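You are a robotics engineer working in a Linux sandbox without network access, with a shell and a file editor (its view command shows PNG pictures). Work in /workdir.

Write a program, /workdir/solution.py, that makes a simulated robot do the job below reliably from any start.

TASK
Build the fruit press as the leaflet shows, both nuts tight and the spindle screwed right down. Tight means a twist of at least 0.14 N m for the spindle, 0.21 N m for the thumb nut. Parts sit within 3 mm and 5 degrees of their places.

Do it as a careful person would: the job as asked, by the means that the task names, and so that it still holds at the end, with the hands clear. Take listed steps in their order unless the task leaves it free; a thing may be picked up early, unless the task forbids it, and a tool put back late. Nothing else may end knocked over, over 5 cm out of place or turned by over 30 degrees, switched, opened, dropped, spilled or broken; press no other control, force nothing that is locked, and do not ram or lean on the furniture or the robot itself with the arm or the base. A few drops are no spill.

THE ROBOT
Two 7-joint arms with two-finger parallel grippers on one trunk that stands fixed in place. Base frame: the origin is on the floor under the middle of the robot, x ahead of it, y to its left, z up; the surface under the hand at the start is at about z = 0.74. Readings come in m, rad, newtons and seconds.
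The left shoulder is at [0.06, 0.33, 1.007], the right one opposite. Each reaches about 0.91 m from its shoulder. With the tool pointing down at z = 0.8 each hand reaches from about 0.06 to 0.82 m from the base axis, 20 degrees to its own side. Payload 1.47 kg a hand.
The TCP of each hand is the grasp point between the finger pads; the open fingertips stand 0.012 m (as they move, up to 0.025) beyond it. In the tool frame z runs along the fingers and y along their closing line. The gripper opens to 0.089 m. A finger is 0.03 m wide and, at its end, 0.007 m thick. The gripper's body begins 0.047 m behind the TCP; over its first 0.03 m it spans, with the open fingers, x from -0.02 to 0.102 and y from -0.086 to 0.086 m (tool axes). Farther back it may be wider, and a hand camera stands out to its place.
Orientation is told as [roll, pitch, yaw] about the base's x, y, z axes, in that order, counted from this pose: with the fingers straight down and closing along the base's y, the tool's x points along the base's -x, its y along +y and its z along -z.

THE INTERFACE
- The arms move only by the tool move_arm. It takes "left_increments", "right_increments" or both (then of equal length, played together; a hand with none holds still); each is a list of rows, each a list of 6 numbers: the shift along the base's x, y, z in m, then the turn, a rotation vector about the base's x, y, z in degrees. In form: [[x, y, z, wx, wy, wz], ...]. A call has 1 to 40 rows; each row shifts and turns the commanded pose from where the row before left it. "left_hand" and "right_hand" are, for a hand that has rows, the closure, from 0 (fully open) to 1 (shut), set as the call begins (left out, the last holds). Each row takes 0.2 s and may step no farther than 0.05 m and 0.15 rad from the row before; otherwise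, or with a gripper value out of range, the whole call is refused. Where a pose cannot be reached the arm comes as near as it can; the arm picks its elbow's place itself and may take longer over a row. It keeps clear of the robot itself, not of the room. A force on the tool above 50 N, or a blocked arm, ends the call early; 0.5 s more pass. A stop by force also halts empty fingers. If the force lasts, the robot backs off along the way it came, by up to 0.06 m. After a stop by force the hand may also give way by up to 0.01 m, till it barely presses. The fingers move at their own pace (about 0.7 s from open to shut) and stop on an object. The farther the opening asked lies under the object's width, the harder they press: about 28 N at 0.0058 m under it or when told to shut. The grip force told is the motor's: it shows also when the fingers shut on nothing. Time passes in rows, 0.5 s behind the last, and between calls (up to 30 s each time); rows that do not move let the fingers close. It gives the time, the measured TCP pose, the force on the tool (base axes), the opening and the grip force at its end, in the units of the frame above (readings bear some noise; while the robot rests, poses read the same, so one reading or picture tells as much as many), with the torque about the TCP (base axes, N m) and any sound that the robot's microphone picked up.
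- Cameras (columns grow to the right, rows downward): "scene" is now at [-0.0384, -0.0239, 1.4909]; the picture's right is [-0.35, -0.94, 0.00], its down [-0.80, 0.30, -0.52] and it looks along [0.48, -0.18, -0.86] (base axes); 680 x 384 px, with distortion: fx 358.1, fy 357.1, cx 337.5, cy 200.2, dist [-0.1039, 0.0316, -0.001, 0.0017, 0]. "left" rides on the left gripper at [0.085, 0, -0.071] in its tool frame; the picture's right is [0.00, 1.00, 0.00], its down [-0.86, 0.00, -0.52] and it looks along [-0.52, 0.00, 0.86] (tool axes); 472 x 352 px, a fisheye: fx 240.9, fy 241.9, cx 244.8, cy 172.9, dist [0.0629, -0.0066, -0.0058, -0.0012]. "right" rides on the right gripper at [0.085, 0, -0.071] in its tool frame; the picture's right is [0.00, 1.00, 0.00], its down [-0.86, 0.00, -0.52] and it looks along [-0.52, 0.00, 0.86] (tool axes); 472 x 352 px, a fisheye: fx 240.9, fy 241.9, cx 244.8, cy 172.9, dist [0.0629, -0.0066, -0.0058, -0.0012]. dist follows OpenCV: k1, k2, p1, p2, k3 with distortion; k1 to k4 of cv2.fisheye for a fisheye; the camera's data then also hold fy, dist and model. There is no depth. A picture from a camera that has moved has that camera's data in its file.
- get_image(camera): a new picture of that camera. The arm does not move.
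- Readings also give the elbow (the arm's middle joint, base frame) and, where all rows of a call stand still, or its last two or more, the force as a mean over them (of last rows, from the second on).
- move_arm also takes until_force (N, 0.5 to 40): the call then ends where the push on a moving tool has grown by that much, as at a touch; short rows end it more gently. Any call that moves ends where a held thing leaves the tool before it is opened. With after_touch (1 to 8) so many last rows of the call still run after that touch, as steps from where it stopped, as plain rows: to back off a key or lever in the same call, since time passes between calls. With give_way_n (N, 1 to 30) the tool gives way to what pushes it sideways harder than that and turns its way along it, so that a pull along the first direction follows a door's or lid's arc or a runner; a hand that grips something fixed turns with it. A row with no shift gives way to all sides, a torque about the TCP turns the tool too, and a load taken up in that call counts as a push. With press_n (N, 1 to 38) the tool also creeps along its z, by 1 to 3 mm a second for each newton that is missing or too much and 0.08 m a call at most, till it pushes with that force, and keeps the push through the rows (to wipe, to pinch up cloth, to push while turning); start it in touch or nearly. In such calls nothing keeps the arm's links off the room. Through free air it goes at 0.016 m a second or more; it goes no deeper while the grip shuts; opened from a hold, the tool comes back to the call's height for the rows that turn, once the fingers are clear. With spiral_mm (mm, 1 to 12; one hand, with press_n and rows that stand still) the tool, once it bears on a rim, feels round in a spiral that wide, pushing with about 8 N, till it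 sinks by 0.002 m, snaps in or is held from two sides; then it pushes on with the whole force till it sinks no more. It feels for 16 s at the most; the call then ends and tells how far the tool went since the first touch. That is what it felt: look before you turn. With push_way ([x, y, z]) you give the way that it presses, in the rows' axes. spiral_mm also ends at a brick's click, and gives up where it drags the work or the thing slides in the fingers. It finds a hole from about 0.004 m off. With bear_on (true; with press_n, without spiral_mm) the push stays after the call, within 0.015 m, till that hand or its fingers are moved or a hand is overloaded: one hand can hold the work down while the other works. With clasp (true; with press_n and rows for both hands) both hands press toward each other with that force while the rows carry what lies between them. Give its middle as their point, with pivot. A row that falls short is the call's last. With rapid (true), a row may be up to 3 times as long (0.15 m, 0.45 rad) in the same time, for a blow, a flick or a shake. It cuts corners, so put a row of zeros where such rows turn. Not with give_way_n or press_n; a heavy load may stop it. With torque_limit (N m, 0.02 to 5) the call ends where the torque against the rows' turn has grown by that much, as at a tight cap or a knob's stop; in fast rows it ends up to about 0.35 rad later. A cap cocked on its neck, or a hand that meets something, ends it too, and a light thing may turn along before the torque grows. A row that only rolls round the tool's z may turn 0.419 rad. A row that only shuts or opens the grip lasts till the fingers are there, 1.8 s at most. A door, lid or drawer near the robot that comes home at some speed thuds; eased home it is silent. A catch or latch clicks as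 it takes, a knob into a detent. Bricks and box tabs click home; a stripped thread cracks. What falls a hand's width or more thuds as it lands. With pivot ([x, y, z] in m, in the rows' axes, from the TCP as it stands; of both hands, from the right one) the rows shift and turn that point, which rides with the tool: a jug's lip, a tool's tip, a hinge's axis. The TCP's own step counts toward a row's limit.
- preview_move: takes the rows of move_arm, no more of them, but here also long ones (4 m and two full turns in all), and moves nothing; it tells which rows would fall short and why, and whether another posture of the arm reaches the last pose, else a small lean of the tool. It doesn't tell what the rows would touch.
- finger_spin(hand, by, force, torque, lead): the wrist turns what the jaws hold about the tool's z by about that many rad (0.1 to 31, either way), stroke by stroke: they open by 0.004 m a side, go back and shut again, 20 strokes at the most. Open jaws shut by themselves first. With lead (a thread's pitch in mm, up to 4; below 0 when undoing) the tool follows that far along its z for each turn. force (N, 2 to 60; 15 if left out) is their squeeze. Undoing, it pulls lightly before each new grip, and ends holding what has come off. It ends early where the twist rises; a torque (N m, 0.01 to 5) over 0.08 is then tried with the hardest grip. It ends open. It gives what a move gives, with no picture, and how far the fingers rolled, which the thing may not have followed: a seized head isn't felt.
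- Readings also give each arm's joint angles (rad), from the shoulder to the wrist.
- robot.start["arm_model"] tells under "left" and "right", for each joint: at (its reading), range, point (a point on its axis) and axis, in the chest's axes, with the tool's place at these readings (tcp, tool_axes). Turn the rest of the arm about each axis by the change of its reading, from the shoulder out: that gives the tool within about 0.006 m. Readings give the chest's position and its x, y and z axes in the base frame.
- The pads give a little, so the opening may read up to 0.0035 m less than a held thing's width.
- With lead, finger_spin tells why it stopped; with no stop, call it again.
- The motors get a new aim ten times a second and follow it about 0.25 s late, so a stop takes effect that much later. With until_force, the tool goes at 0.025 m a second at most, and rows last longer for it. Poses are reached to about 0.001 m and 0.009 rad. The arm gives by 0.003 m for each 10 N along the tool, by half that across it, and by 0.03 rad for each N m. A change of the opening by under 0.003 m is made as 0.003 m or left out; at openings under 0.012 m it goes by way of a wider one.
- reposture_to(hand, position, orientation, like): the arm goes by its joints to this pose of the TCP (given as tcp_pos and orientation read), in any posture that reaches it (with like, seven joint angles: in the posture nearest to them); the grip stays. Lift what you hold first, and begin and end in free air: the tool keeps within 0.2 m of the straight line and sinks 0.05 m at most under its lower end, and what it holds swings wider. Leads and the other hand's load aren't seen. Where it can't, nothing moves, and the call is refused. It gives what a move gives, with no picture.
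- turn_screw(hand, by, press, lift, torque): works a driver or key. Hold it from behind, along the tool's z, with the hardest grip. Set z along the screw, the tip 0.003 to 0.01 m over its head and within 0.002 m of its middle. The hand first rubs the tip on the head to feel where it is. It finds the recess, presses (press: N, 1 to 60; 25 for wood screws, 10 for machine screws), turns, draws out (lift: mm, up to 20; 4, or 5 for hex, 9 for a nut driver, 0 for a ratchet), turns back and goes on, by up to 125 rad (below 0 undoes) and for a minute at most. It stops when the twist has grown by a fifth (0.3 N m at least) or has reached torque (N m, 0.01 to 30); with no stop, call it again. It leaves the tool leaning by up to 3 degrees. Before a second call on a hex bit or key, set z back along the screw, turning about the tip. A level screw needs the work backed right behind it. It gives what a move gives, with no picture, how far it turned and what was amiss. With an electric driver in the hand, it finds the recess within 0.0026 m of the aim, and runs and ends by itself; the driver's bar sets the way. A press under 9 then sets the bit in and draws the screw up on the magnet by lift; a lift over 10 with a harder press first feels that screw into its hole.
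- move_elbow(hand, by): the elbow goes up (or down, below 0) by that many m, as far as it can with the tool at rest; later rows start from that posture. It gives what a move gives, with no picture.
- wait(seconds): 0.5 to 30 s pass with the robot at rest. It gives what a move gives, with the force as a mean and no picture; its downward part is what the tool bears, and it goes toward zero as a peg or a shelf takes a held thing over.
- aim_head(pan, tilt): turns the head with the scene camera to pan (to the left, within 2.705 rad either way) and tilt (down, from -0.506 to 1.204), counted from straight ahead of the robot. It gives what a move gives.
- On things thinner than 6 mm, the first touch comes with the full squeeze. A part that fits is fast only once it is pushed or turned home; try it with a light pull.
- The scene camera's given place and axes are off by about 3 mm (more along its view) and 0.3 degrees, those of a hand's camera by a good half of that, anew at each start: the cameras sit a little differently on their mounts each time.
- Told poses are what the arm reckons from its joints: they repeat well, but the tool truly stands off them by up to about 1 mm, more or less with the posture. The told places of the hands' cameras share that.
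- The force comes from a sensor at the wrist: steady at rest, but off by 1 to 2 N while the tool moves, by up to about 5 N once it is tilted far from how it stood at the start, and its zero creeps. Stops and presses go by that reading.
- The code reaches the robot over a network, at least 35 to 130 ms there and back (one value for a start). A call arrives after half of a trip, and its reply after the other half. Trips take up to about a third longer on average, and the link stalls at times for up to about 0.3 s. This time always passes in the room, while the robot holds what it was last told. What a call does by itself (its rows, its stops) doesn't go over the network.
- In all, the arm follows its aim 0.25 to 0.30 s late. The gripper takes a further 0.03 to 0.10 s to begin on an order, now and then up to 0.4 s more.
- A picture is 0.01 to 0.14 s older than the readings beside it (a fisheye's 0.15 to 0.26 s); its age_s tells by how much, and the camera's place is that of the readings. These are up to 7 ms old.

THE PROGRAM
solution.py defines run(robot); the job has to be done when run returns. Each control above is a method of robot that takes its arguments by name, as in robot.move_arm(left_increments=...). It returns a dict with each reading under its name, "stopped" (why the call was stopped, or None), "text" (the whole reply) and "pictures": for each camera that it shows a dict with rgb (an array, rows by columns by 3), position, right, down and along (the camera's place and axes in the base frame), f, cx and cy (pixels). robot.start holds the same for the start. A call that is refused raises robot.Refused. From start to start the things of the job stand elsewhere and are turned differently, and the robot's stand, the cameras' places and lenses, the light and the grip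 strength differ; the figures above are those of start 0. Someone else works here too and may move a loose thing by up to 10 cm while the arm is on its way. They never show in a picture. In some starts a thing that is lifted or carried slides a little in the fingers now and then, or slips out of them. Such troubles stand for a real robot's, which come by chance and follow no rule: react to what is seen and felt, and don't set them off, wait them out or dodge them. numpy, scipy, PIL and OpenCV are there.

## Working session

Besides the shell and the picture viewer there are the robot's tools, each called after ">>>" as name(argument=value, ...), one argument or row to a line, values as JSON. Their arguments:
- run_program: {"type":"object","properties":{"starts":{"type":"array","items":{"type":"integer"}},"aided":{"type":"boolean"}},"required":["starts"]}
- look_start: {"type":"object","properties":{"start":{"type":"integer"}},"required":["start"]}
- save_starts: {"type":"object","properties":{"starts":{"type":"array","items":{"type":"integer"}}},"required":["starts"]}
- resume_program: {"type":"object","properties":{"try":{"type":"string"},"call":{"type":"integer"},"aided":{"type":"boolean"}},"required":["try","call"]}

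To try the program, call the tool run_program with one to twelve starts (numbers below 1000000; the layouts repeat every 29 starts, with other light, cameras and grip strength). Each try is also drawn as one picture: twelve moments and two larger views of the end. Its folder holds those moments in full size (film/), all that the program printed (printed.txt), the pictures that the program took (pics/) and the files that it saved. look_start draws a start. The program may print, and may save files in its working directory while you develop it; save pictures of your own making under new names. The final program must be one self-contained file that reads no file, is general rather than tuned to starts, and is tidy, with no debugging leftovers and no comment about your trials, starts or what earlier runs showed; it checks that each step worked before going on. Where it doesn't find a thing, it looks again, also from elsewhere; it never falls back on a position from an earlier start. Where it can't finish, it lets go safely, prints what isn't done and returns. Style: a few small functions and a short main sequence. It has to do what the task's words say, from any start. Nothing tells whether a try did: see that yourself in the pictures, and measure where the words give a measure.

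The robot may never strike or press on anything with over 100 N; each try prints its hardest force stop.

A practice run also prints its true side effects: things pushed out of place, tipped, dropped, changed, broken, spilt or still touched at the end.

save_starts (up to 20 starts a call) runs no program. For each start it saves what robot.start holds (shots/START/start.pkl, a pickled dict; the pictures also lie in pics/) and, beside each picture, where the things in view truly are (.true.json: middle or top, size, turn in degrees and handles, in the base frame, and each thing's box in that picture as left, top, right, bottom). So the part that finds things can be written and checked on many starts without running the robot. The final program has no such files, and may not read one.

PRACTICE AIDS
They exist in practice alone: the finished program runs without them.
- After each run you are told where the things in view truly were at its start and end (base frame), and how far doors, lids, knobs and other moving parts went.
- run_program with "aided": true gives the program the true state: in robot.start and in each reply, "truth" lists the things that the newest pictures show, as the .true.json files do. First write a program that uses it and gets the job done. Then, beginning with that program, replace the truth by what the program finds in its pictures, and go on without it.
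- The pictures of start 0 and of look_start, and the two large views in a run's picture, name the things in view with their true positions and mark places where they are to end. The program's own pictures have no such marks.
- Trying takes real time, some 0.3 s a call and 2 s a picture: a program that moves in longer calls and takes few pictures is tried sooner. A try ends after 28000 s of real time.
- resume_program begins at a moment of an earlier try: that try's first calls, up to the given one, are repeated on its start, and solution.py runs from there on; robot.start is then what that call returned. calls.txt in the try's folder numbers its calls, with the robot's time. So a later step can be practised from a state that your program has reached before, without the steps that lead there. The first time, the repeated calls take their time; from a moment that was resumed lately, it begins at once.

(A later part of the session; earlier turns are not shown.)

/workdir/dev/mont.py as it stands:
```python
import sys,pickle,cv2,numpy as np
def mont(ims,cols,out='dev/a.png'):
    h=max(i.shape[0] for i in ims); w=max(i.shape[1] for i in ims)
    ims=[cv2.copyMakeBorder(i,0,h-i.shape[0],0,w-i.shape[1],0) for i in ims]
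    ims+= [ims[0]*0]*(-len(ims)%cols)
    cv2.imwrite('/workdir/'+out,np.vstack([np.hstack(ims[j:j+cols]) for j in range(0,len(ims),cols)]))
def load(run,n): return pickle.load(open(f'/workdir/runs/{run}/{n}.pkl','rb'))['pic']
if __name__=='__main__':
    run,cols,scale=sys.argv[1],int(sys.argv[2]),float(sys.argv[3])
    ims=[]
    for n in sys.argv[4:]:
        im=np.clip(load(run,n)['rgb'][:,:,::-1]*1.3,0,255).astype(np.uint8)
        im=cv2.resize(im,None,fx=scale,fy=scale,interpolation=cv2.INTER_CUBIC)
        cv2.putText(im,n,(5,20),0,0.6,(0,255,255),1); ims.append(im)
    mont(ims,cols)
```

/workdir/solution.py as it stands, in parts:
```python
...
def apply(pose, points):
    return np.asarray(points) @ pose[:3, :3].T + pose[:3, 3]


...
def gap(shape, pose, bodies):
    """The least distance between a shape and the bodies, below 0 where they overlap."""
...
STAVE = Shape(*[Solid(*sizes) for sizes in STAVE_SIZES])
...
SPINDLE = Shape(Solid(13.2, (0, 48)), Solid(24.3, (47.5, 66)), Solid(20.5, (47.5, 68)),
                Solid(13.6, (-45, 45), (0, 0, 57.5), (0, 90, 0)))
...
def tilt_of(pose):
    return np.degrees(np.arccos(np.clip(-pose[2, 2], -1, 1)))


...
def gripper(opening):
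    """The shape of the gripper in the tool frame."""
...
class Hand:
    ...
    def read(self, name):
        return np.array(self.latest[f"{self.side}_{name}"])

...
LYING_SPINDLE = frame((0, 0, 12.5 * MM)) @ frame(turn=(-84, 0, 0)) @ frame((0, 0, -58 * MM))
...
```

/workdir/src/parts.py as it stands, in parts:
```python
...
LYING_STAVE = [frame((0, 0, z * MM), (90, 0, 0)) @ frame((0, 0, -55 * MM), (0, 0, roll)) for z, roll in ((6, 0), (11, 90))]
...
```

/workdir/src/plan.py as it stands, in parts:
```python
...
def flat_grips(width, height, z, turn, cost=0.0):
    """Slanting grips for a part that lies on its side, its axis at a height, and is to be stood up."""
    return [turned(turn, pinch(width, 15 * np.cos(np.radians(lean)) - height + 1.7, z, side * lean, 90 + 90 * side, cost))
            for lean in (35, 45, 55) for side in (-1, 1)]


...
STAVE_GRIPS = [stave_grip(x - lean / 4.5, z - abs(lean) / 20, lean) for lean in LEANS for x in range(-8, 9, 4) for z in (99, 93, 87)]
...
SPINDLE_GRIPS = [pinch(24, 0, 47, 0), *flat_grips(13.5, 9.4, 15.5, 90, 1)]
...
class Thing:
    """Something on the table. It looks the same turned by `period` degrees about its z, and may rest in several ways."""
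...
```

```bash
cd /workdir && cat src/look.py src/steps.py src/main.py dev/hooks.py dev/build.sh
```

```text
# ---------------------------------------------------------------- looking about

STATIONS = (0.36, 45), (0.60, 42), (0.56, 8), (0.56, -26), (0.34, -38), (0.30, 2)
TABLE = (0.15, -0.92), (1.0, 0.38)


def rise(bench, hand, load=None, height=0.0):
    """The poses that take a hand straight up, above everything and to a height."""
    foot = hand.pose
    heights = np.linspace(0, max(bench.sky(foot, load)[2, 3], height) - foot[2, 3], 5)[1:]
    return [hand.within_reach(shifted(foot, z=z)) for z in heights if z > MM]


def travel(bench, hand, pose, load=None, opening=None):
    """Up, across above everything, and down to a pose."""
    if hand is not bench.busy:
        park(bench)
    height = max(bench.sky(end, load)[2, 3] for end in (hand.pose, pose))
    if not load and (hand is not bench.busy or hand.contorted()):
        height += 0.05
        hand.move(*rise(bench, hand, height=height))
        hand.reposture(hand.within_reach(shifted(pose, z=height - pose[2, 3])))
    bench.busy = hand
    down = [hand.within_reach(shifted(pose, z=z)) for z in np.linspace(height - pose[2, 3], 0, 4)]
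    hand.move(*rise(bench, hand, load, height), *down, pace=1 if load else 1.5, opening=opening)


def park(bench):
    hand = bench.busy
    hand.move(*rise(bench, hand, height=bench.sky(hand.pose)[2, 3] + 0.05))
    hand.reposture(aimed((0.25, hand.sign * 0.55, 1.1), hand.sign * 45))


def look_at(bench, hand, target, turn=0, lean=-18):
    """A view of a point from above everything."""
    tool = aimed((0, 0, 0), bearing_of(target - hand.shoulder) + turn, lean)
    sight, camera = apply(tool, (-0.31, 0, 0.95)), apply(tool, (0.085, 0, -0.071))
    height = bench.sky(tool)[2, 3] + 0.01
    at = target - camera + sight * (height + camera[2] - target[2]) / sight[2]
    travel(bench, hand, hand.within_reach(frame(at) @ tool), opening=FULL_OPENING)
    return hand.look()


def look_around(bench, hand, target):
    return [look_at(bench, hand, target, turn, lean) for turn, lean in ((0, -25), (-80, 0), (80, 0))]


def sweep(bench, turn=0):
    hand, views = bench.right, []
    for radius, heading in STATIONS:
        pose = aimed(hand.shoulder * (1, 1, 0) + around(radius, heading, 1.07), heading + turn, -18)
        travel(bench, hand, pose, opening=FULL_OPENING)
        views.append(hand.look())
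    return views


def calibrate(bench, hand):
    """Learn how the hand's camera truly sits, from views of the base."""
    base = bench.base
    views = [look_at(bench, hand, apply(base.pose, (0, 0, 0.05)), turn, lean)
             for turn, lean in ((0, -18), (-85, -10), (-85, -35), (0, 10), (85, -35), (85, -10))]
    pose = base.pose
    for _ in range(2):
        mount, guess = views[0].mount, pose
        values, match = adjust(views, BASE, lambda view, v: (nudged(guess, v, guess), view.told @ nudged(mount, v[6:], np.eye(4))),
                               (5, 5, 2, 0, 0, 2, 2, 2, 2, 0.3, 0.3, 0.3), bench.bodies(base), np.zeros(12), (6, 4, 3, 2, 1.5, 1.5))
        pose, hand.mount = nudged(guess, values, guess), nudged(mount, values[6:], np.eye(4))
        for view in views:
            view.mount = hand.mount
    log("calibrated", hand.side, match, hand.mount[:3, 3] / MM, turn_of(hand.mount), pose[:3, 3], turn_of(pose))
    return pose


def refit(bench, thing, views, pose, spread):
    """Fit a resting thing from a guess of its pose, with a spread along and about the robot's axes."""
    shape, others = bench.looks(thing)
    return fit(views, shape, pose, others, spread, inverse(pose) @ frame((pose @ thing.middle)[:3, 3]), reaches=(6, 4, 3, 2, 1.5, 1.5))


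def sightings(bench, thing, views, low, high):
    """Where a thing seems to be within an area, as (score, pose) pairs, the likeliest first."""
    (shape, others), found = bench.looks(thing), []
    for rest in thing.rests:
        upright = rest is UPRIGHT
        extent = np.abs(apply(rest, shape.points)[:, :2]).max()
        yaws = [0] if upright and thing.period < 90 else np.arange(0, thing.period if upright else 360, np.degrees(5 * MM / extent))
        for score, guess in search(views, shape, thing.colour, rest, yaws, low, high, others, count=2):
            pose, match = refit(bench, thing, views, guess, (3, 3, 0, 0, 0, 3 * (len(yaws) > 1)) if upright else (3, 3, 2, 3, 3, 3))
            found.append((min(score, 1) + match, pose, score, match))
    found.sort(key=lambda sighting: -sighting[0])
    log("found", thing.name, *(f"{s:.2f}+{m:.2f} {(p @ thing.middle)[:3, 3] * 1000} t{180 - tilt_of(p):.0f}" for _, p, s, m in found[:2]))
    return [sighting[:2] for sighting in found]


def survey(bench):
    views = sweep(bench)
    bench.leaflet.pose = leaflet_foot(views, (0.45, -0.92), (1.3, 0.5))
    bench.base.pose = sightings(bench, bench.base, views, *TABLE)[0][1]
    bench.base.pose = calibrate(bench, bench.right)
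    for view in views:
        view.mount = bench.right.mount
    for thing in bench.things[2:]:
        if thing not in bench.staves:
            bench.put(thing, sightings(bench, thing, views, *TABLE)[0][1])


def locate(bench, thing, near):
    """Find a thing, first near a point and then anywhere on the table."""

    def hints():
        yield near
        for turn in (0, 70):
            yield from ((pose @ thing.middle)[:3, 3] for _, pose in sightings(bench, thing, sweep(bench, turn), *TABLE)[:3])

    for hint in hints():
        hand = bench.right
        reach = 0.12 + thing.shape.radius
        views = [look_at(bench, hand, hint)]
        score, pose = sightings(bench, thing, views, hint - reach, hint + reach)[0]
        if score < 1.3 or tilt_of(pose) < 179.9 or np.linalg.norm((pose[:3, 3] - hint)[:2]) > 0.03:
            views += look_around(bench, hand, pose[:3, 3] if score > 1 else hint)
            score, pose = sightings(bench, thing, views, hint - reach, hint + reach)[0]
        if score > 1:
            return bench.put(thing, pose)
    raise Trouble(f"the {thing.name} is nowhere to be seen")


# ---------------------------------------------------------------- picking and placing

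PROBES = [(0, 0), (0, 0), *(around(1.6 * MM, angle)[:2] for angle in (0, 180, 90, 270))]


def hover(bench, plan):
    """Look at the thing from just above. Returns how it has shifted from where the plan expects it."""
    hand, thing, planned = plan.hand, plan.thing, plan.thing.pose
    travel(bench, hand, backed(plan.pick, APPROACH), opening=plan.grip.wide)
    view, seen = hand.look(), bench.rack if thing in bench.racked() else thing
    pose, match = refit(bench, seen, [view], seen.pose, (3, 3, 0, 0, 0, 1.5 * (tilt_of(planned) < 170 or thing.period > 90)))
    log("hover", seen.name, match, (pose - seen.pose)[:3, 3] / MM, turn_of(pose @ inverse(seen.pose)))
    if match < 0.3:
        raise Trouble(f"the {seen.name} is not where it was")
    bench.put(seen, pose)
    return thing.pose @ inverse(planned)


def close_on(hand, tool, grip):
    """Feel the last way to a pose and close the fingers on what should be there."""
    hand.line_up(backed(tool, 28 * MM), tool[:3, 3])
    short = hand.creep(tool, 4)
    width = hand.grip(0) if short < 3 * MM else 0
    log("gripped", short / MM, width / MM, hand.read("contact_force"))
    if not -3 * MM < width - grip.width < 2 * MM:
        hand.grip(grip.wide)
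        hand.move(backed(tool, APPROACH), pace=0.5)
        raise Trouble("the grip has failed")


def take(bench, plan):
    """Grip a thing and lift it."""
    hand = plan.hand
    if hand.mount is None:
        calibrate(bench, hand)
    change = hover(bench, plan)
    close_on(hand, change @ plan.pick, plan.grip)
    hand.held, plan.thing.pose = plan.grip.pose, None
    hand.move(*(hand.within_reach(change @ pose) for pose in plan.lift[:1] + plan.lift[3::3] + plan.lift[-1:]), pace=0.6)


def in_hand(hand, thing):
    """Measure how a thing sits in the fingers, from the edges that stay when the hand moves."""
    view, here = hand.look(), hand.pose
    asides = [shifted(here, *around(0.025, bearing_of(here[:3, 1]) + angle)) for angle in range(45, 360, 90)]
    hand.move(min(asides, key=lambda pose: abs(hand.wrist(pose)[0] - 0.45)))
    view.images.append(hand.look().image)
    pads = frame(apply(hand.held, (0, 0, 0.015)), (0, 0, bearing_of(hand.held[:3, 1]) - 90))
    slips = [(0, 0, z, 0, pitch, 0) for z in (0, -2.5, -5) for pitch in (0, -2, 2, -4.5, 4.5, -8, 8)]
    pose, match = fit([view], thing.shape, here @ inverse(hand.held), (), (1, 0.5, 3, 1, 2.5, 1), pads, slips)
    change = hand.held @ inverse(here) @ pose
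    log("in hand", thing.name, match, "foot", change[:3, 3] / MM, turn_of(change))
    if match > 0.4:
        hand.held = inverse(pose) @ here
    return match > 0.4


def enter(bench, plan):
    """Bring the held thing through the mouth of its seat. Returns the tool's pose for the thing at home."""
    hand, thing, anchor, depth = plan.hand, plan.thing, plan.seat.anchor, plan.seat.depth
    for probe in PROBES:
        travel(bench, hand, bench.sky(plan.goal @ hand.held, (thing, hand.held)), (thing, hand.held))
        if not in_hand(hand, thing):
            continue
        above, place = shifted(plan.goal @ hand.held, z=depth + 9 * MM), plan.goal
        travel(bench, hand, shifted(above, z=15 * MM), (thing, hand.held))
        if hand.creep(above, 4) > 4 * MM:
            continue
        if anchor is not bench.table:
            shape, others = bench.looks(anchor)
            seen, match = fit([hand.look()], shape, anchor.pose, [*others, (thing.shape, hand.pose @ inverse(hand.held))], (2, 2, 0.5, 0, 0, 0.3))
            log("anchor", match, (seen - anchor.pose)[:3, 3] / MM, turn_of(seen @ inverse(anchor.pose)))
            place = seen @ plan.place @ frame((*probe, 0))
        home = place @ hand.held
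        hand.line_up(shifted(home, z=depth + 4 * MM), place[:3, 3] + (0, 0, depth + 4 * MM))
        hand.creep(shifted(home, z=depth - 7 * MM), 3, 1.5 * MM)
        log("mouth", np.array(probe) / MM, (hand.pose - home)[:3, 3] / MM - (0, 0, depth / MM), hand.read("contact_force"), hand.read("moment"))
        if (hand.pose - home)[2, 3] < max(depth - 4.5 * MM, 0) + (2 * MM if depth else 5 * MM):
            return home
    raise Trouble(f"the {thing.name} does not go in")


def let_go(bench, plan):
    hand = plan.hand
    hand.held = None
    hand.grip(plan.grip.loose)
    hand.move(hand.within_reach(backed(hand.pose, 0.04) if plan.thing is bench.spindle else shifted(hand.pose, z=0.04)), pace=0.6)


def put(bench, plan):
    """Bring the held thing home, let go and see that it sits there."""
    hand, thing = plan.hand, plan.thing
    home = enter(bench, plan)
    if plan.seat.depth > 7 * MM:
        hand.creep(shifted(home, z=-4 * MM), 8, 3 * MM)
    log("touch", (hand.pose - home)[:3, 3] / MM, hand.read("contact_force"), hand.read("moment"), hand.read("grip_width") / MM)
    let_go(bench, plan)
    thing.pose = plan.goal
    pose, match = fit([hand.look()], thing.shape, thing.pose, bench.bodies(thing), (1.5, 1.5, 3, 1, 1, 1), thing.middle)
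    log("placed", match, (pose - thing.pose)[:3, 3] / MM, turn_of(pose @ inverse(thing.pose)))


def recover(bench, plan):
    """After a mishap: put down what is still held, and find the thing again."""
    hand, thing = plan.hand, plan.thing
    if hand.held is not None and hand.read("grip_width") > plan.grip.width / 2:
        spot = frame(bench.free_spots(thing)[0]) @ yawed(bearing_of(plan.goal[:3, 0])) @ hand.held
        travel(bench, hand, bench.sky(spot, (thing, hand.held)), (thing, hand.held))
        hand.creep(shifted(spot, z=-3 * MM), 6)
        let_go(bench, plan)
    near = hand.pose[:3, 3] * (1, 1, 0) + (0, 0, TABLE_Z) if thing.pose is None else thing.pose[:3, 3]
    hand.held = None
    if thing in bench.racked():
        locate(bench, bench.rack, bench.rack.pose[:3, 3])
    else:
        locate(bench, thing, near)


def install(bench, things, seat):
    """Bring one of the things into a seat. Returns which."""
    for _ in range(8):
        plan = choose(bench, things, seat) or detour(bench, things, seat)
        if plan is None:
            raise Trouble(f"there is no way to grip the {things[0].name}")
        log("PLAN", plan.thing.name, plan.seat.anchor.name, plan.place[:3, 3] / MM, desc(plan))
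        try:
            take(bench, plan)
            put(bench, plan)
        except Trouble as trouble:
            print(f"{plan.thing.name}: {trouble}")
            recover(bench, plan)
            continue
        if plan.seat is seat:
            return plan.thing
    raise Trouble(f"the {things[0].name} could not be put in its place")


# ---------------------------------------------------------------- screwing

def tighten(bench, thing, grip, pitch, stroke, torque):
    """Screw a nut or the spindle down from above until it is tight."""
    hand = bench.right
    pose, match = fit(look_around(bench, hand, (thing.pose @ thing.middle)[:3, 3]), thing.shape, thing.pose, bench.bodies(thing),
                      (1, 1, 2, 0, 0, 5 * (thing.period > 90)), thing.middle)
    log("sits", match, (pose - thing.pose)[:3, 3] / MM, turn_of(pose @ inverse(thing.pose)))
    thing.pose = pose
    for _ in range(20):
        tool = min((thing.pose @ twin @ grip.pose for twin in thing.twins), key=lambda pose: abs(hand.wrist(pose)[1] - 55))
        if np.linalg.norm((tool - hand.pose)[:2, 3]) > 5 * MM or hand.contorted():
            travel(bench, hand, backed(tool, 28 * MM), opening=grip.wide)
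        close_on(hand, tool, grip)
        by = stroke or np.radians(hand.wrist(tool)[1] + 125)
        reply = hand.call("finger_spin", hand=hand.side, by=by, lead=pitch / MM, torque=torque, force=20)
        rolled = reply["fingers rolled"]
        thing.pose = thing.pose @ frame((0, 0, -pitch * rolled / (2 * np.pi)), (0, 0, -np.degrees(rolled)))
        log("spun", by, hand.wrist(hand.pose)[1], (thing.pose[2, 3] - TABLE_Z) / MM, (hand.pose @ inverse(grip.pose))[2, 3] / MM - 740, extras(reply))
        hand.move(backed(hand.pose, 28 * MM), opening=grip.wide)
        if rolled < by - 0.05:
            hand.look()
            return
    raise Trouble(f"the {thing.name} does not get tight")


# ---------------------------------------------------------------- the job

def on_base(bench, z, depth, at=(0, 0), yaws=(0,)):
    return Seat(bench.base, [frame(np.multiply((*at, z), MM), (0, 0, yaw)) for yaw in yaws], depth * MM)


def mount(bench, thing, seat):
    locate(bench, thing, thing.pose[:3, 3])
    install(bench, [thing], seat)
    save(bench, thing.name.replace(" ", "_"))


def mount_staves(bench):
    loose = list(bench.staves)
    locate(bench, bench.rack, bench.rack.pose[:3, 3])
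    for angle in (90, 270, 60, 120, 240, 300, 30, 150, 210, 330, 0, 180):
        loose.remove(install(bench, loose, on_base(bench, 34, 16, around(55, angle)[:2], [angle + 90])))
    save(bench, "staves")


def mount_nut(bench, nut, side):
    mount(bench, nut, on_base(bench, 209, 5, (0, side * 100)))
    tighten(bench, nut, NUT_GRIPS[3], 1.5 * MM, 30, 0.35)


def mount_spindle(bench):
    mount(bench, bench.spindle, on_base(bench, 196, 4, yaws=range(0, 180, 20)))
    tighten(bench, bench.spindle, SPINDLE_GRIPS[0], 4 * MM, None, 0.25)


def run(robot):
    bench = Bench(robot)
    survey(bench)
    save(bench, "survey")
    mount(bench, bench.plate, on_base(bench, 34, 16))
    mount(bench, bench.block, on_base(bench, 48, 28))
    mount_staves(bench)
    mount(bench, bench.black_hoop, on_base(bench, 50, 94))
    mount(bench, bench.red_hoop, on_base(bench, 126, 18))
    mount(bench, bench.bar, on_base(bench, 184, 30, yaws=[90]))
    mount_nut(bench, bench.nuts[0], -1)
    mount_nut(bench, bench.nuts[1], 1)
    mount_spindle(bench)
    park(bench)


import pickle, sys, time, traceback, os
np.set_printoptions(precision=2, suppress=True, linewidth=200)
DEV = dict(n=0, views=0, clock=0, fits=[])
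def log(*a):
    def f(x):
        if isinstance(x, (float, np.floating)): return '%.2f' % x
        if isinstance(x, np.ndarray) and x.size == 3 and 0.5 < abs(x[2]) < 1.3 and 0.1 < x[0] < 1.2 and abs(x[2]-0.9)<0.3 and abs(x[1])<1 and a[0] in ('found','calibrated'): return str((x*1000).round(1))
        return str(x)
    print('%4d %5.0fs' % (DEV['n'], DEV['clock']), *map(f, a), flush=True)
def desc(p):
    g=p.grip.pose; tip=apply(g,(0,0,finger_reach(p.grip.width)))*1000
    lean=np.degrees(np.arcsin(-g[2,0]))
    return '%s x%.0f z%.0f lean%.0f c%.1f tw%.0f/%.0f st%.2f'%(p.hand.side[0],tip[0],tip[2]-15*abs(g[2,0]),lean,p.grip.cost,p.hand.wrist(p.pick)[1],p.hand.wrist(p.goal@g)[1],p.hand.wrist(p.pick)[0])
_call = Hand.call
def call(self, control, **k):
    DEV['n'] += 1
    r = _call(self, control, **k)
    DEV['clock'] = r.get('clock', DEV['clock'])
    with open('trace.txt', 'a') as f:
        s = self.side
        kk = {a: (len(b) if a.endswith('increments') else b) for a, b in k.items() if a not in ('like',)}
        f.write(f"{DEV['n']} {DEV['clock']:.1f} {control} {kk} -> {r.get(s+'_tcp_pos')} F{r.get(s+'_contact_force')} M{r.get(s+'_moment')} w{r.get(s+'_grip_width')} q{r.get(s+'_joint angles')} {r.get('stopped') or ''} {[(a,b) for a,b in r.items() if not a.startswith(('left_','right_','chest','head','clock','text','pictures','stopped','truth'))]}\n")
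    return r
Hand.call = call
_look = Hand.look
def look(self):
    v = _look(self); v.n = DEV['n']; v.tool = self.pose
    os.makedirs('v', exist_ok=True)
    pickle.dump(dict(pic=v.lens, mount=v.mount, tool=self.pose, width=float(self.read('grip_width'))), open(f'v/{v.n}.pkl', 'wb'))
    return v
Hand.look = look
SHAPES = {id(v): k for k, v in list(globals().items()) if isinstance(v, Shape)}
_fit = fit
def fit(views, shape, pose, others=(), *a, **k):
    out = _fit(views, shape, pose, others, *a, **k)
    with open('fits.pkl', 'ab') as f:
        pickle.dump(dict(views=[v.n for v in views], mount=views[0].mount, nimg=len(views[0].images), shape=SHAPES.get(id(shape),'RACK'), guess=pose, pose=out[0], match=out[1], a=a, k=k,
                         others=[(SHAPES.get(id(s)), p) for s, p in others if id(s) in SHAPES]), f)
    return out
def save(bench, tag, **extra):
    pickle.dump(dict(poses=[t.pose for t in bench.things], mounts=[h.mount for h in bench.hands], busy=bench.busy.side, n=DEV['n'], **extra), open(f'state_{tag}.pkl', 'wb'))
    log('SAVED', tag)
def restore(bench, path):
    s = pickle.load(open('/workdir/runs/' + path, 'rb'))
    for t, p in zip(bench.things, s['poses']): t.pose = p
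    for h, m in zip(bench.hands, s['mounts']): h.mount = m
    bench.busy = getattr(bench, s['busy']); DEV['n'] = s['n']
    return s
def extras(r): return [l for l in r['text'].split('\n') if not l.startswith(('left_','chest','head','clock','right_el','right_joint a','right_tcp','right_ori','right_mean','right_grip','right_cont','right joints'))]
cd /workdir; cat src/geometry.py src/parts.py src/vision.py src/search.py src/hand.py src/plan.py src/look.py src/steps.py dev/hooks.py ${1:-src/main.py} > solution.py; python -c "import ast;ast.parse(open('solution.py').read())"
```

```bash
cd /workdir && python - <<'E'
import re
p='src/plan.py'; s=open(p).read()
s=s.replace("15 * np.cos(np.radians(lean)) - height + 1.7","height - 1.7 - 15 * np.cos(np.radians(lean))")
open(p,'w').write(s)
E
sh dev/build.sh && cat dev/common.py && cat > /tmp/t.py <<'E'
import sys; sys.path.insert(0,'/workdir')
from solution import *
for name,shape,rests,grips,twins in (('stave',STAVE,LYING_STAVE,STAVE_GRIPS[-12:],Thing('s',STAVE,None,180).twins),('spindle',SPINDLE,LYING_SPINDLE,SPINDLE_GRIPS[1:],Thing('s',SPINDLE,None,180).twins)):
  for ri,rest in enumerate(rests):
    for gi,g in enumerate(grips):
      for ti,tw in enumerate(twins):
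        tool=rest@tw@g.pose
        if tilt_of(tool)<65:
          print(name,ri,gi,ti,'tilt %.0f'%tilt_of(tool),'table shut %.1f wide %.1f'%tuple(apply(tool,gripper(o).points)[:,2].min()*1000 for o in (g.shut,g.wide)),'gap %.1f'%(gap(gripper(g.wide),tool,[(shape,rest)])*1000))
E
python /tmp/t.py
```

```text
import sys,pickle,json,glob,time
sys.path.insert(0,'/workdir/dev')
from mont import mont,load
import os
for f in ['geometry','parts','vision','search','hand','plan','look','steps']:
    if os.path.exists(f'/workdir/src/{f}.py'): exec(compile(open(f'/workdir/src/{f}.py').read(),f'/workdir/src/{f}.py','exec'))
np.set_printoptions(precision=4,suppress=True,linewidth=170)
def start(i): return pickle.load(open(f'/workdir/shots/{i}/start.pkl','rb'))
def truth(i):
    th={}
    for c in ['scene','left','right']:
        for t in json.load(open(f'/workdir/shots/{i}/pics/000_{c}.true.json'))['things']: th[(t['name'],tuple(t['centre']))]=t
    return list(th.values())
def yaw(T): return np.degrees(np.arctan2(T[1,0],T[0,0]))
def draw(v,things,others=(),pad=14,step=2*MM,box=None,size=None,scale=3,name='',full=False,gain=1.3):
    pts=[v.project(apply(pose,v.outline(shape,pose,[*others,*[t for t in things if t[1] is not pose]],step)[0])) for shape,pose in things]
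    pts=np.vstack(pts) if pts else np.zeros((0,2))
    h,w=v.image.shape[:2]
    if len(pts)==0 or full: lo,hi=np.array([0,0]),np.array([w,h])
    else: lo=np.maximum(pts.min(0)-pad,0).astype(int); hi=np.minimum(pts.max(0)+pad,(w,h)).astype(int)
    if box is not None: lo,hi=np.array(box[:2]),np.array(box[2:])
    if size: scale=size/max(hi-lo)
    im=np.clip(v.lens['rgb'][lo[1]:hi[1],lo[0]:hi[0],::-1]*float(gain),0,255).astype(np.uint8)
    im=cv2.resize(im,None,fx=scale,fy=scale,interpolation=cv2.INTER_CUBIC)
    for p in (pts-lo+.5)*scale-.5: cv2.circle(im,tuple(np.round(p*16).astype(int)),10 if scale>1.5 else 4,(0,255,0),-1,cv2.LINE_AA,4)
    cv2.putText(im,name,(3,14),0,0.5,(0,255,255),1)
    return im
def survey_views(s):
    d=glob.glob(f'/workdir/runs/*_start{s}/survey.pkl')[0]
    return [View(pic,np.eye(4),[(gripper(FULL_OPENING),tool)]) for pic,tool,j in pickle.load(open(d,'rb'))]
stave 0 6 1 tilt 55 table shut -19.7 wide -19.7 gap 7.0
stave 0 6 2 tilt 55 table shut -19.7 wide -19.7 gap 7.0
stave 0 7 1 tilt 55 table shut 1.7 wide 2.1 gap 7.0
stave 0 7 2 tilt 55 table shut 1.7 wide 2.1 gap 7.0
stave 0 8 1 tilt 45 table shut 1.7 wide 1.7 gap 7.0
stave 0 8 2 tilt 45 table shut 1.7 wide 1.7 gap 7.0
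stave 0 9 1 tilt 45 table shut 1.7 wide 2.2 gap 7.0
stave 0 9 2 tilt 45 table shut 1.7 wide 2.2 gap 7.0
stave 0 10 1 tilt 35 table shut 1.7 wide 2.3 gap 7.0
stave 0 10 2 tilt 35 table shut 1.7 wide 2.3 gap 7.0
stave 0 11 1 tilt 35 table shut 1.7 wide 2.3 gap 7.0
stave 0 11 2 tilt 35 table shut 1.7 wide 2.3 gap 7.0
stave 1 0 2 tilt 55 table shut -19.7 wide -19.7 gap 7.0
stave 1 0 3 tilt 55 table shut -19.7 wide -19.7 gap 7.0
stave 1 1 2 tilt 55 table shut 1.7 wide 1.7 gap 7.0
stave 1 1 3 tilt 55 table shut 1.7 wide 1.7 gap 7.0
stave 1 2 2 tilt 45 table shut 1.6 wide 1.6 gap 7.0
stave 1 2 3 tilt 45 table shut 1.6 wide 1.6 gap 7.0
stave 1 3 2 tilt 45 table shut 1.7 wide 1.7 gap 7.0
stave 1 3 3 tilt 45 table shut 1.7 wide 1.7 gap 7.0
stave 1 4 2 tilt 35 table shut 1.7 wide 1.8 gap 7.0
stave 1 4 3 tilt 35 table shut 1.7 wide 1.8 gap 7.0
stave 1 5 2 tilt 35 table shut 1.7 wide 1.8 gap 7.0
stave 1 5 3 tilt 35 table shut 1.7 wide 1.8 gap 7.0
spindle 0 0 0 tilt 49 table shut -7.5 wide -7.5 gap 1.2
spindle 0 1 0 tilt 49 table shut 1.1 wide 0.4 gap 1.2
spindle 0 2 0 tilt 39 table shut 1.5 wide 0.8 gap 2.2
spindle 0 3 0 tilt 39 table shut 1.5 wide 0.8 gap 2.2
spindle 0 4 0 tilt 30 table shut 1.8 wide 1.2 gap 2.1
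spindle 0 5 0 tilt 30 table shut 1.8 wide 1.2 gap 2.1
spindle 1 0 0 tilt 49 table shut -7.5 wide -7.5 gap 1.2
spindle 1 1 0 tilt 49 table shut 1.1 wide 0.4 gap 1.2
spindle 1 2 0 tilt 39 table shut 1.5 wide 0.8 gap 2.2
spindle 1 3 0 tilt 39 table shut 1.5 wide 0.8 gap 2.2
spindle 1 4 0 tilt 30 table shut 1.8 wide 1.2 gap 2.1
spindle 1 5 0 tilt 30 table shut 1.8 wide 1.2 gap 2.1
```

```bash
cd /workdir && ls runs && grep -h finger_spin runs/*/trace.txt | cut -c1-420 | head -20
```

```text
003_start0
004_start0
005_start0
006_start0
007_start0
008_start29
008_start30
008_start31
008_start32
008_start33
008_start34
008_start35
008_start36
008_start37
008_start38
009_start0
010_start0
011_start0
012_start0
013_start0
014_start0
015_start0
016_start0
017_start0
018_start0
121 203.6 finger_spin {'hand': 'right', 'by': 6.28, 'lead': 1.25, 'torque': 0.3, 'force': 20} -> [0.4142, -0.2207, 0.9734] F[0.2, -0.3, -0.2] M[0.03, 0.02, 0.0] w0.0444 q[-0.763, -0.572, 0.904, 2.33, 0.473, 1.239, 2.763]  [('fingers rolled', 6.283), ('strokes', 3)]
123 252.6 finger_spin {'hand': 'right', 'by': 12.56, 'lead': 1.25, 'torque': 0.3, 'force': 20} -> [0.4146, -0.2206, 0.9683] F[0.6, -0.3, -0.2] M[0.05, 0.09, -0.01] w0.0444 q[-0.773, -0.56, 0.92, 2.332, 0.471, 1.23, 2.77]  [('fingers rolled', 12.566), ('strokes', 5)]
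103 228.2 finger_spin {'hand': 'right', 'by': 18.8, 'lead': 2.5, 'torque': 0.3, 'force': 20} -> [0.4149, -0.2202, 0.9686] F[0.2, -0.3, -0.1] M[0.05, 0.02, -0.01] w0.0444 q[-0.806, -0.604, 0.949, 2.335, 0.501, 1.236, 2.712]  [('fingers rolled', 18.797), ('strokes', 7)]
105 288.7 finger_spin {'hand': 'right', 'by': 18.8, 'lead': 2.5, 'torque': 0.3, 'force': 20} -> [0.4144, -0.2203, 0.9649] F[0.4, -0.1, -0.1] M[0.02, 0.05, -0.01] w0.0444 q[-1.028, -0.812, 1.063, 2.321, 0.714, 1.37, 3.06]  [('fingers rolled', 16.232), ('strokes', 6)]
```

```bash
cd /workdir && python - <<'E'
p='dev/hooks.py'; s=open(p).read()
s+='''
_Bench = Bench
'''
open(p,'w').write(s)
E
grep -n -i -A3 "rolled" runs/01[0-8]*/printed.txt | cut -c1-600 | head -20; sh dev/build.sh
```

```text
runs/015_start0/printed.txt:47:fingers rolled: 6.283
runs/015_start0/printed.txt-48-strokes: 3
runs/015_start0/printed.txt-49- 121   204s [ 1.03  0.33 -7.27]
runs/015_start0/printed.txt-50- 123   253s clock: 252.6
--
runs/015_start0/printed.txt:72:fingers rolled: 12.566
runs/015_start0/printed.txt-73-strokes: 5
runs/015_start0/printed.txt-74- 123   253s [  1.43   0.43 -12.37]
--
runs/016_start0/printed.txt:19: 103   228s {'stopped': None, 'clock': 228.2, 'fingers rolled': 18.797, 'strokes': 7} [ 0.2 -0.3 -0.1] [ 0.05  0.02 -0.01] 0.0444
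runs/016_start0/printed.txt-20- 103   228s [ 1.44  0.62 -7.53]
runs/016_start0/printed.txt:21: 105   289s {'stopped': None, 'clock': 288.7, 'fingers rolled': 16.232, 'strokes': 6} [ 0.4 -0.1 -0.1] [ 0.02  0.05 -0.01] 0.0444
runs/016_start0/printed.txt-22- 105   289s [  0.94   0.52 -11.23]
runs/016_start0/printed.txt-23-Traceback (most recent call last):
runs/016_start0/printed.txt-24-  File "<frozen runpy>", line 203, in _run_module_as_main
```

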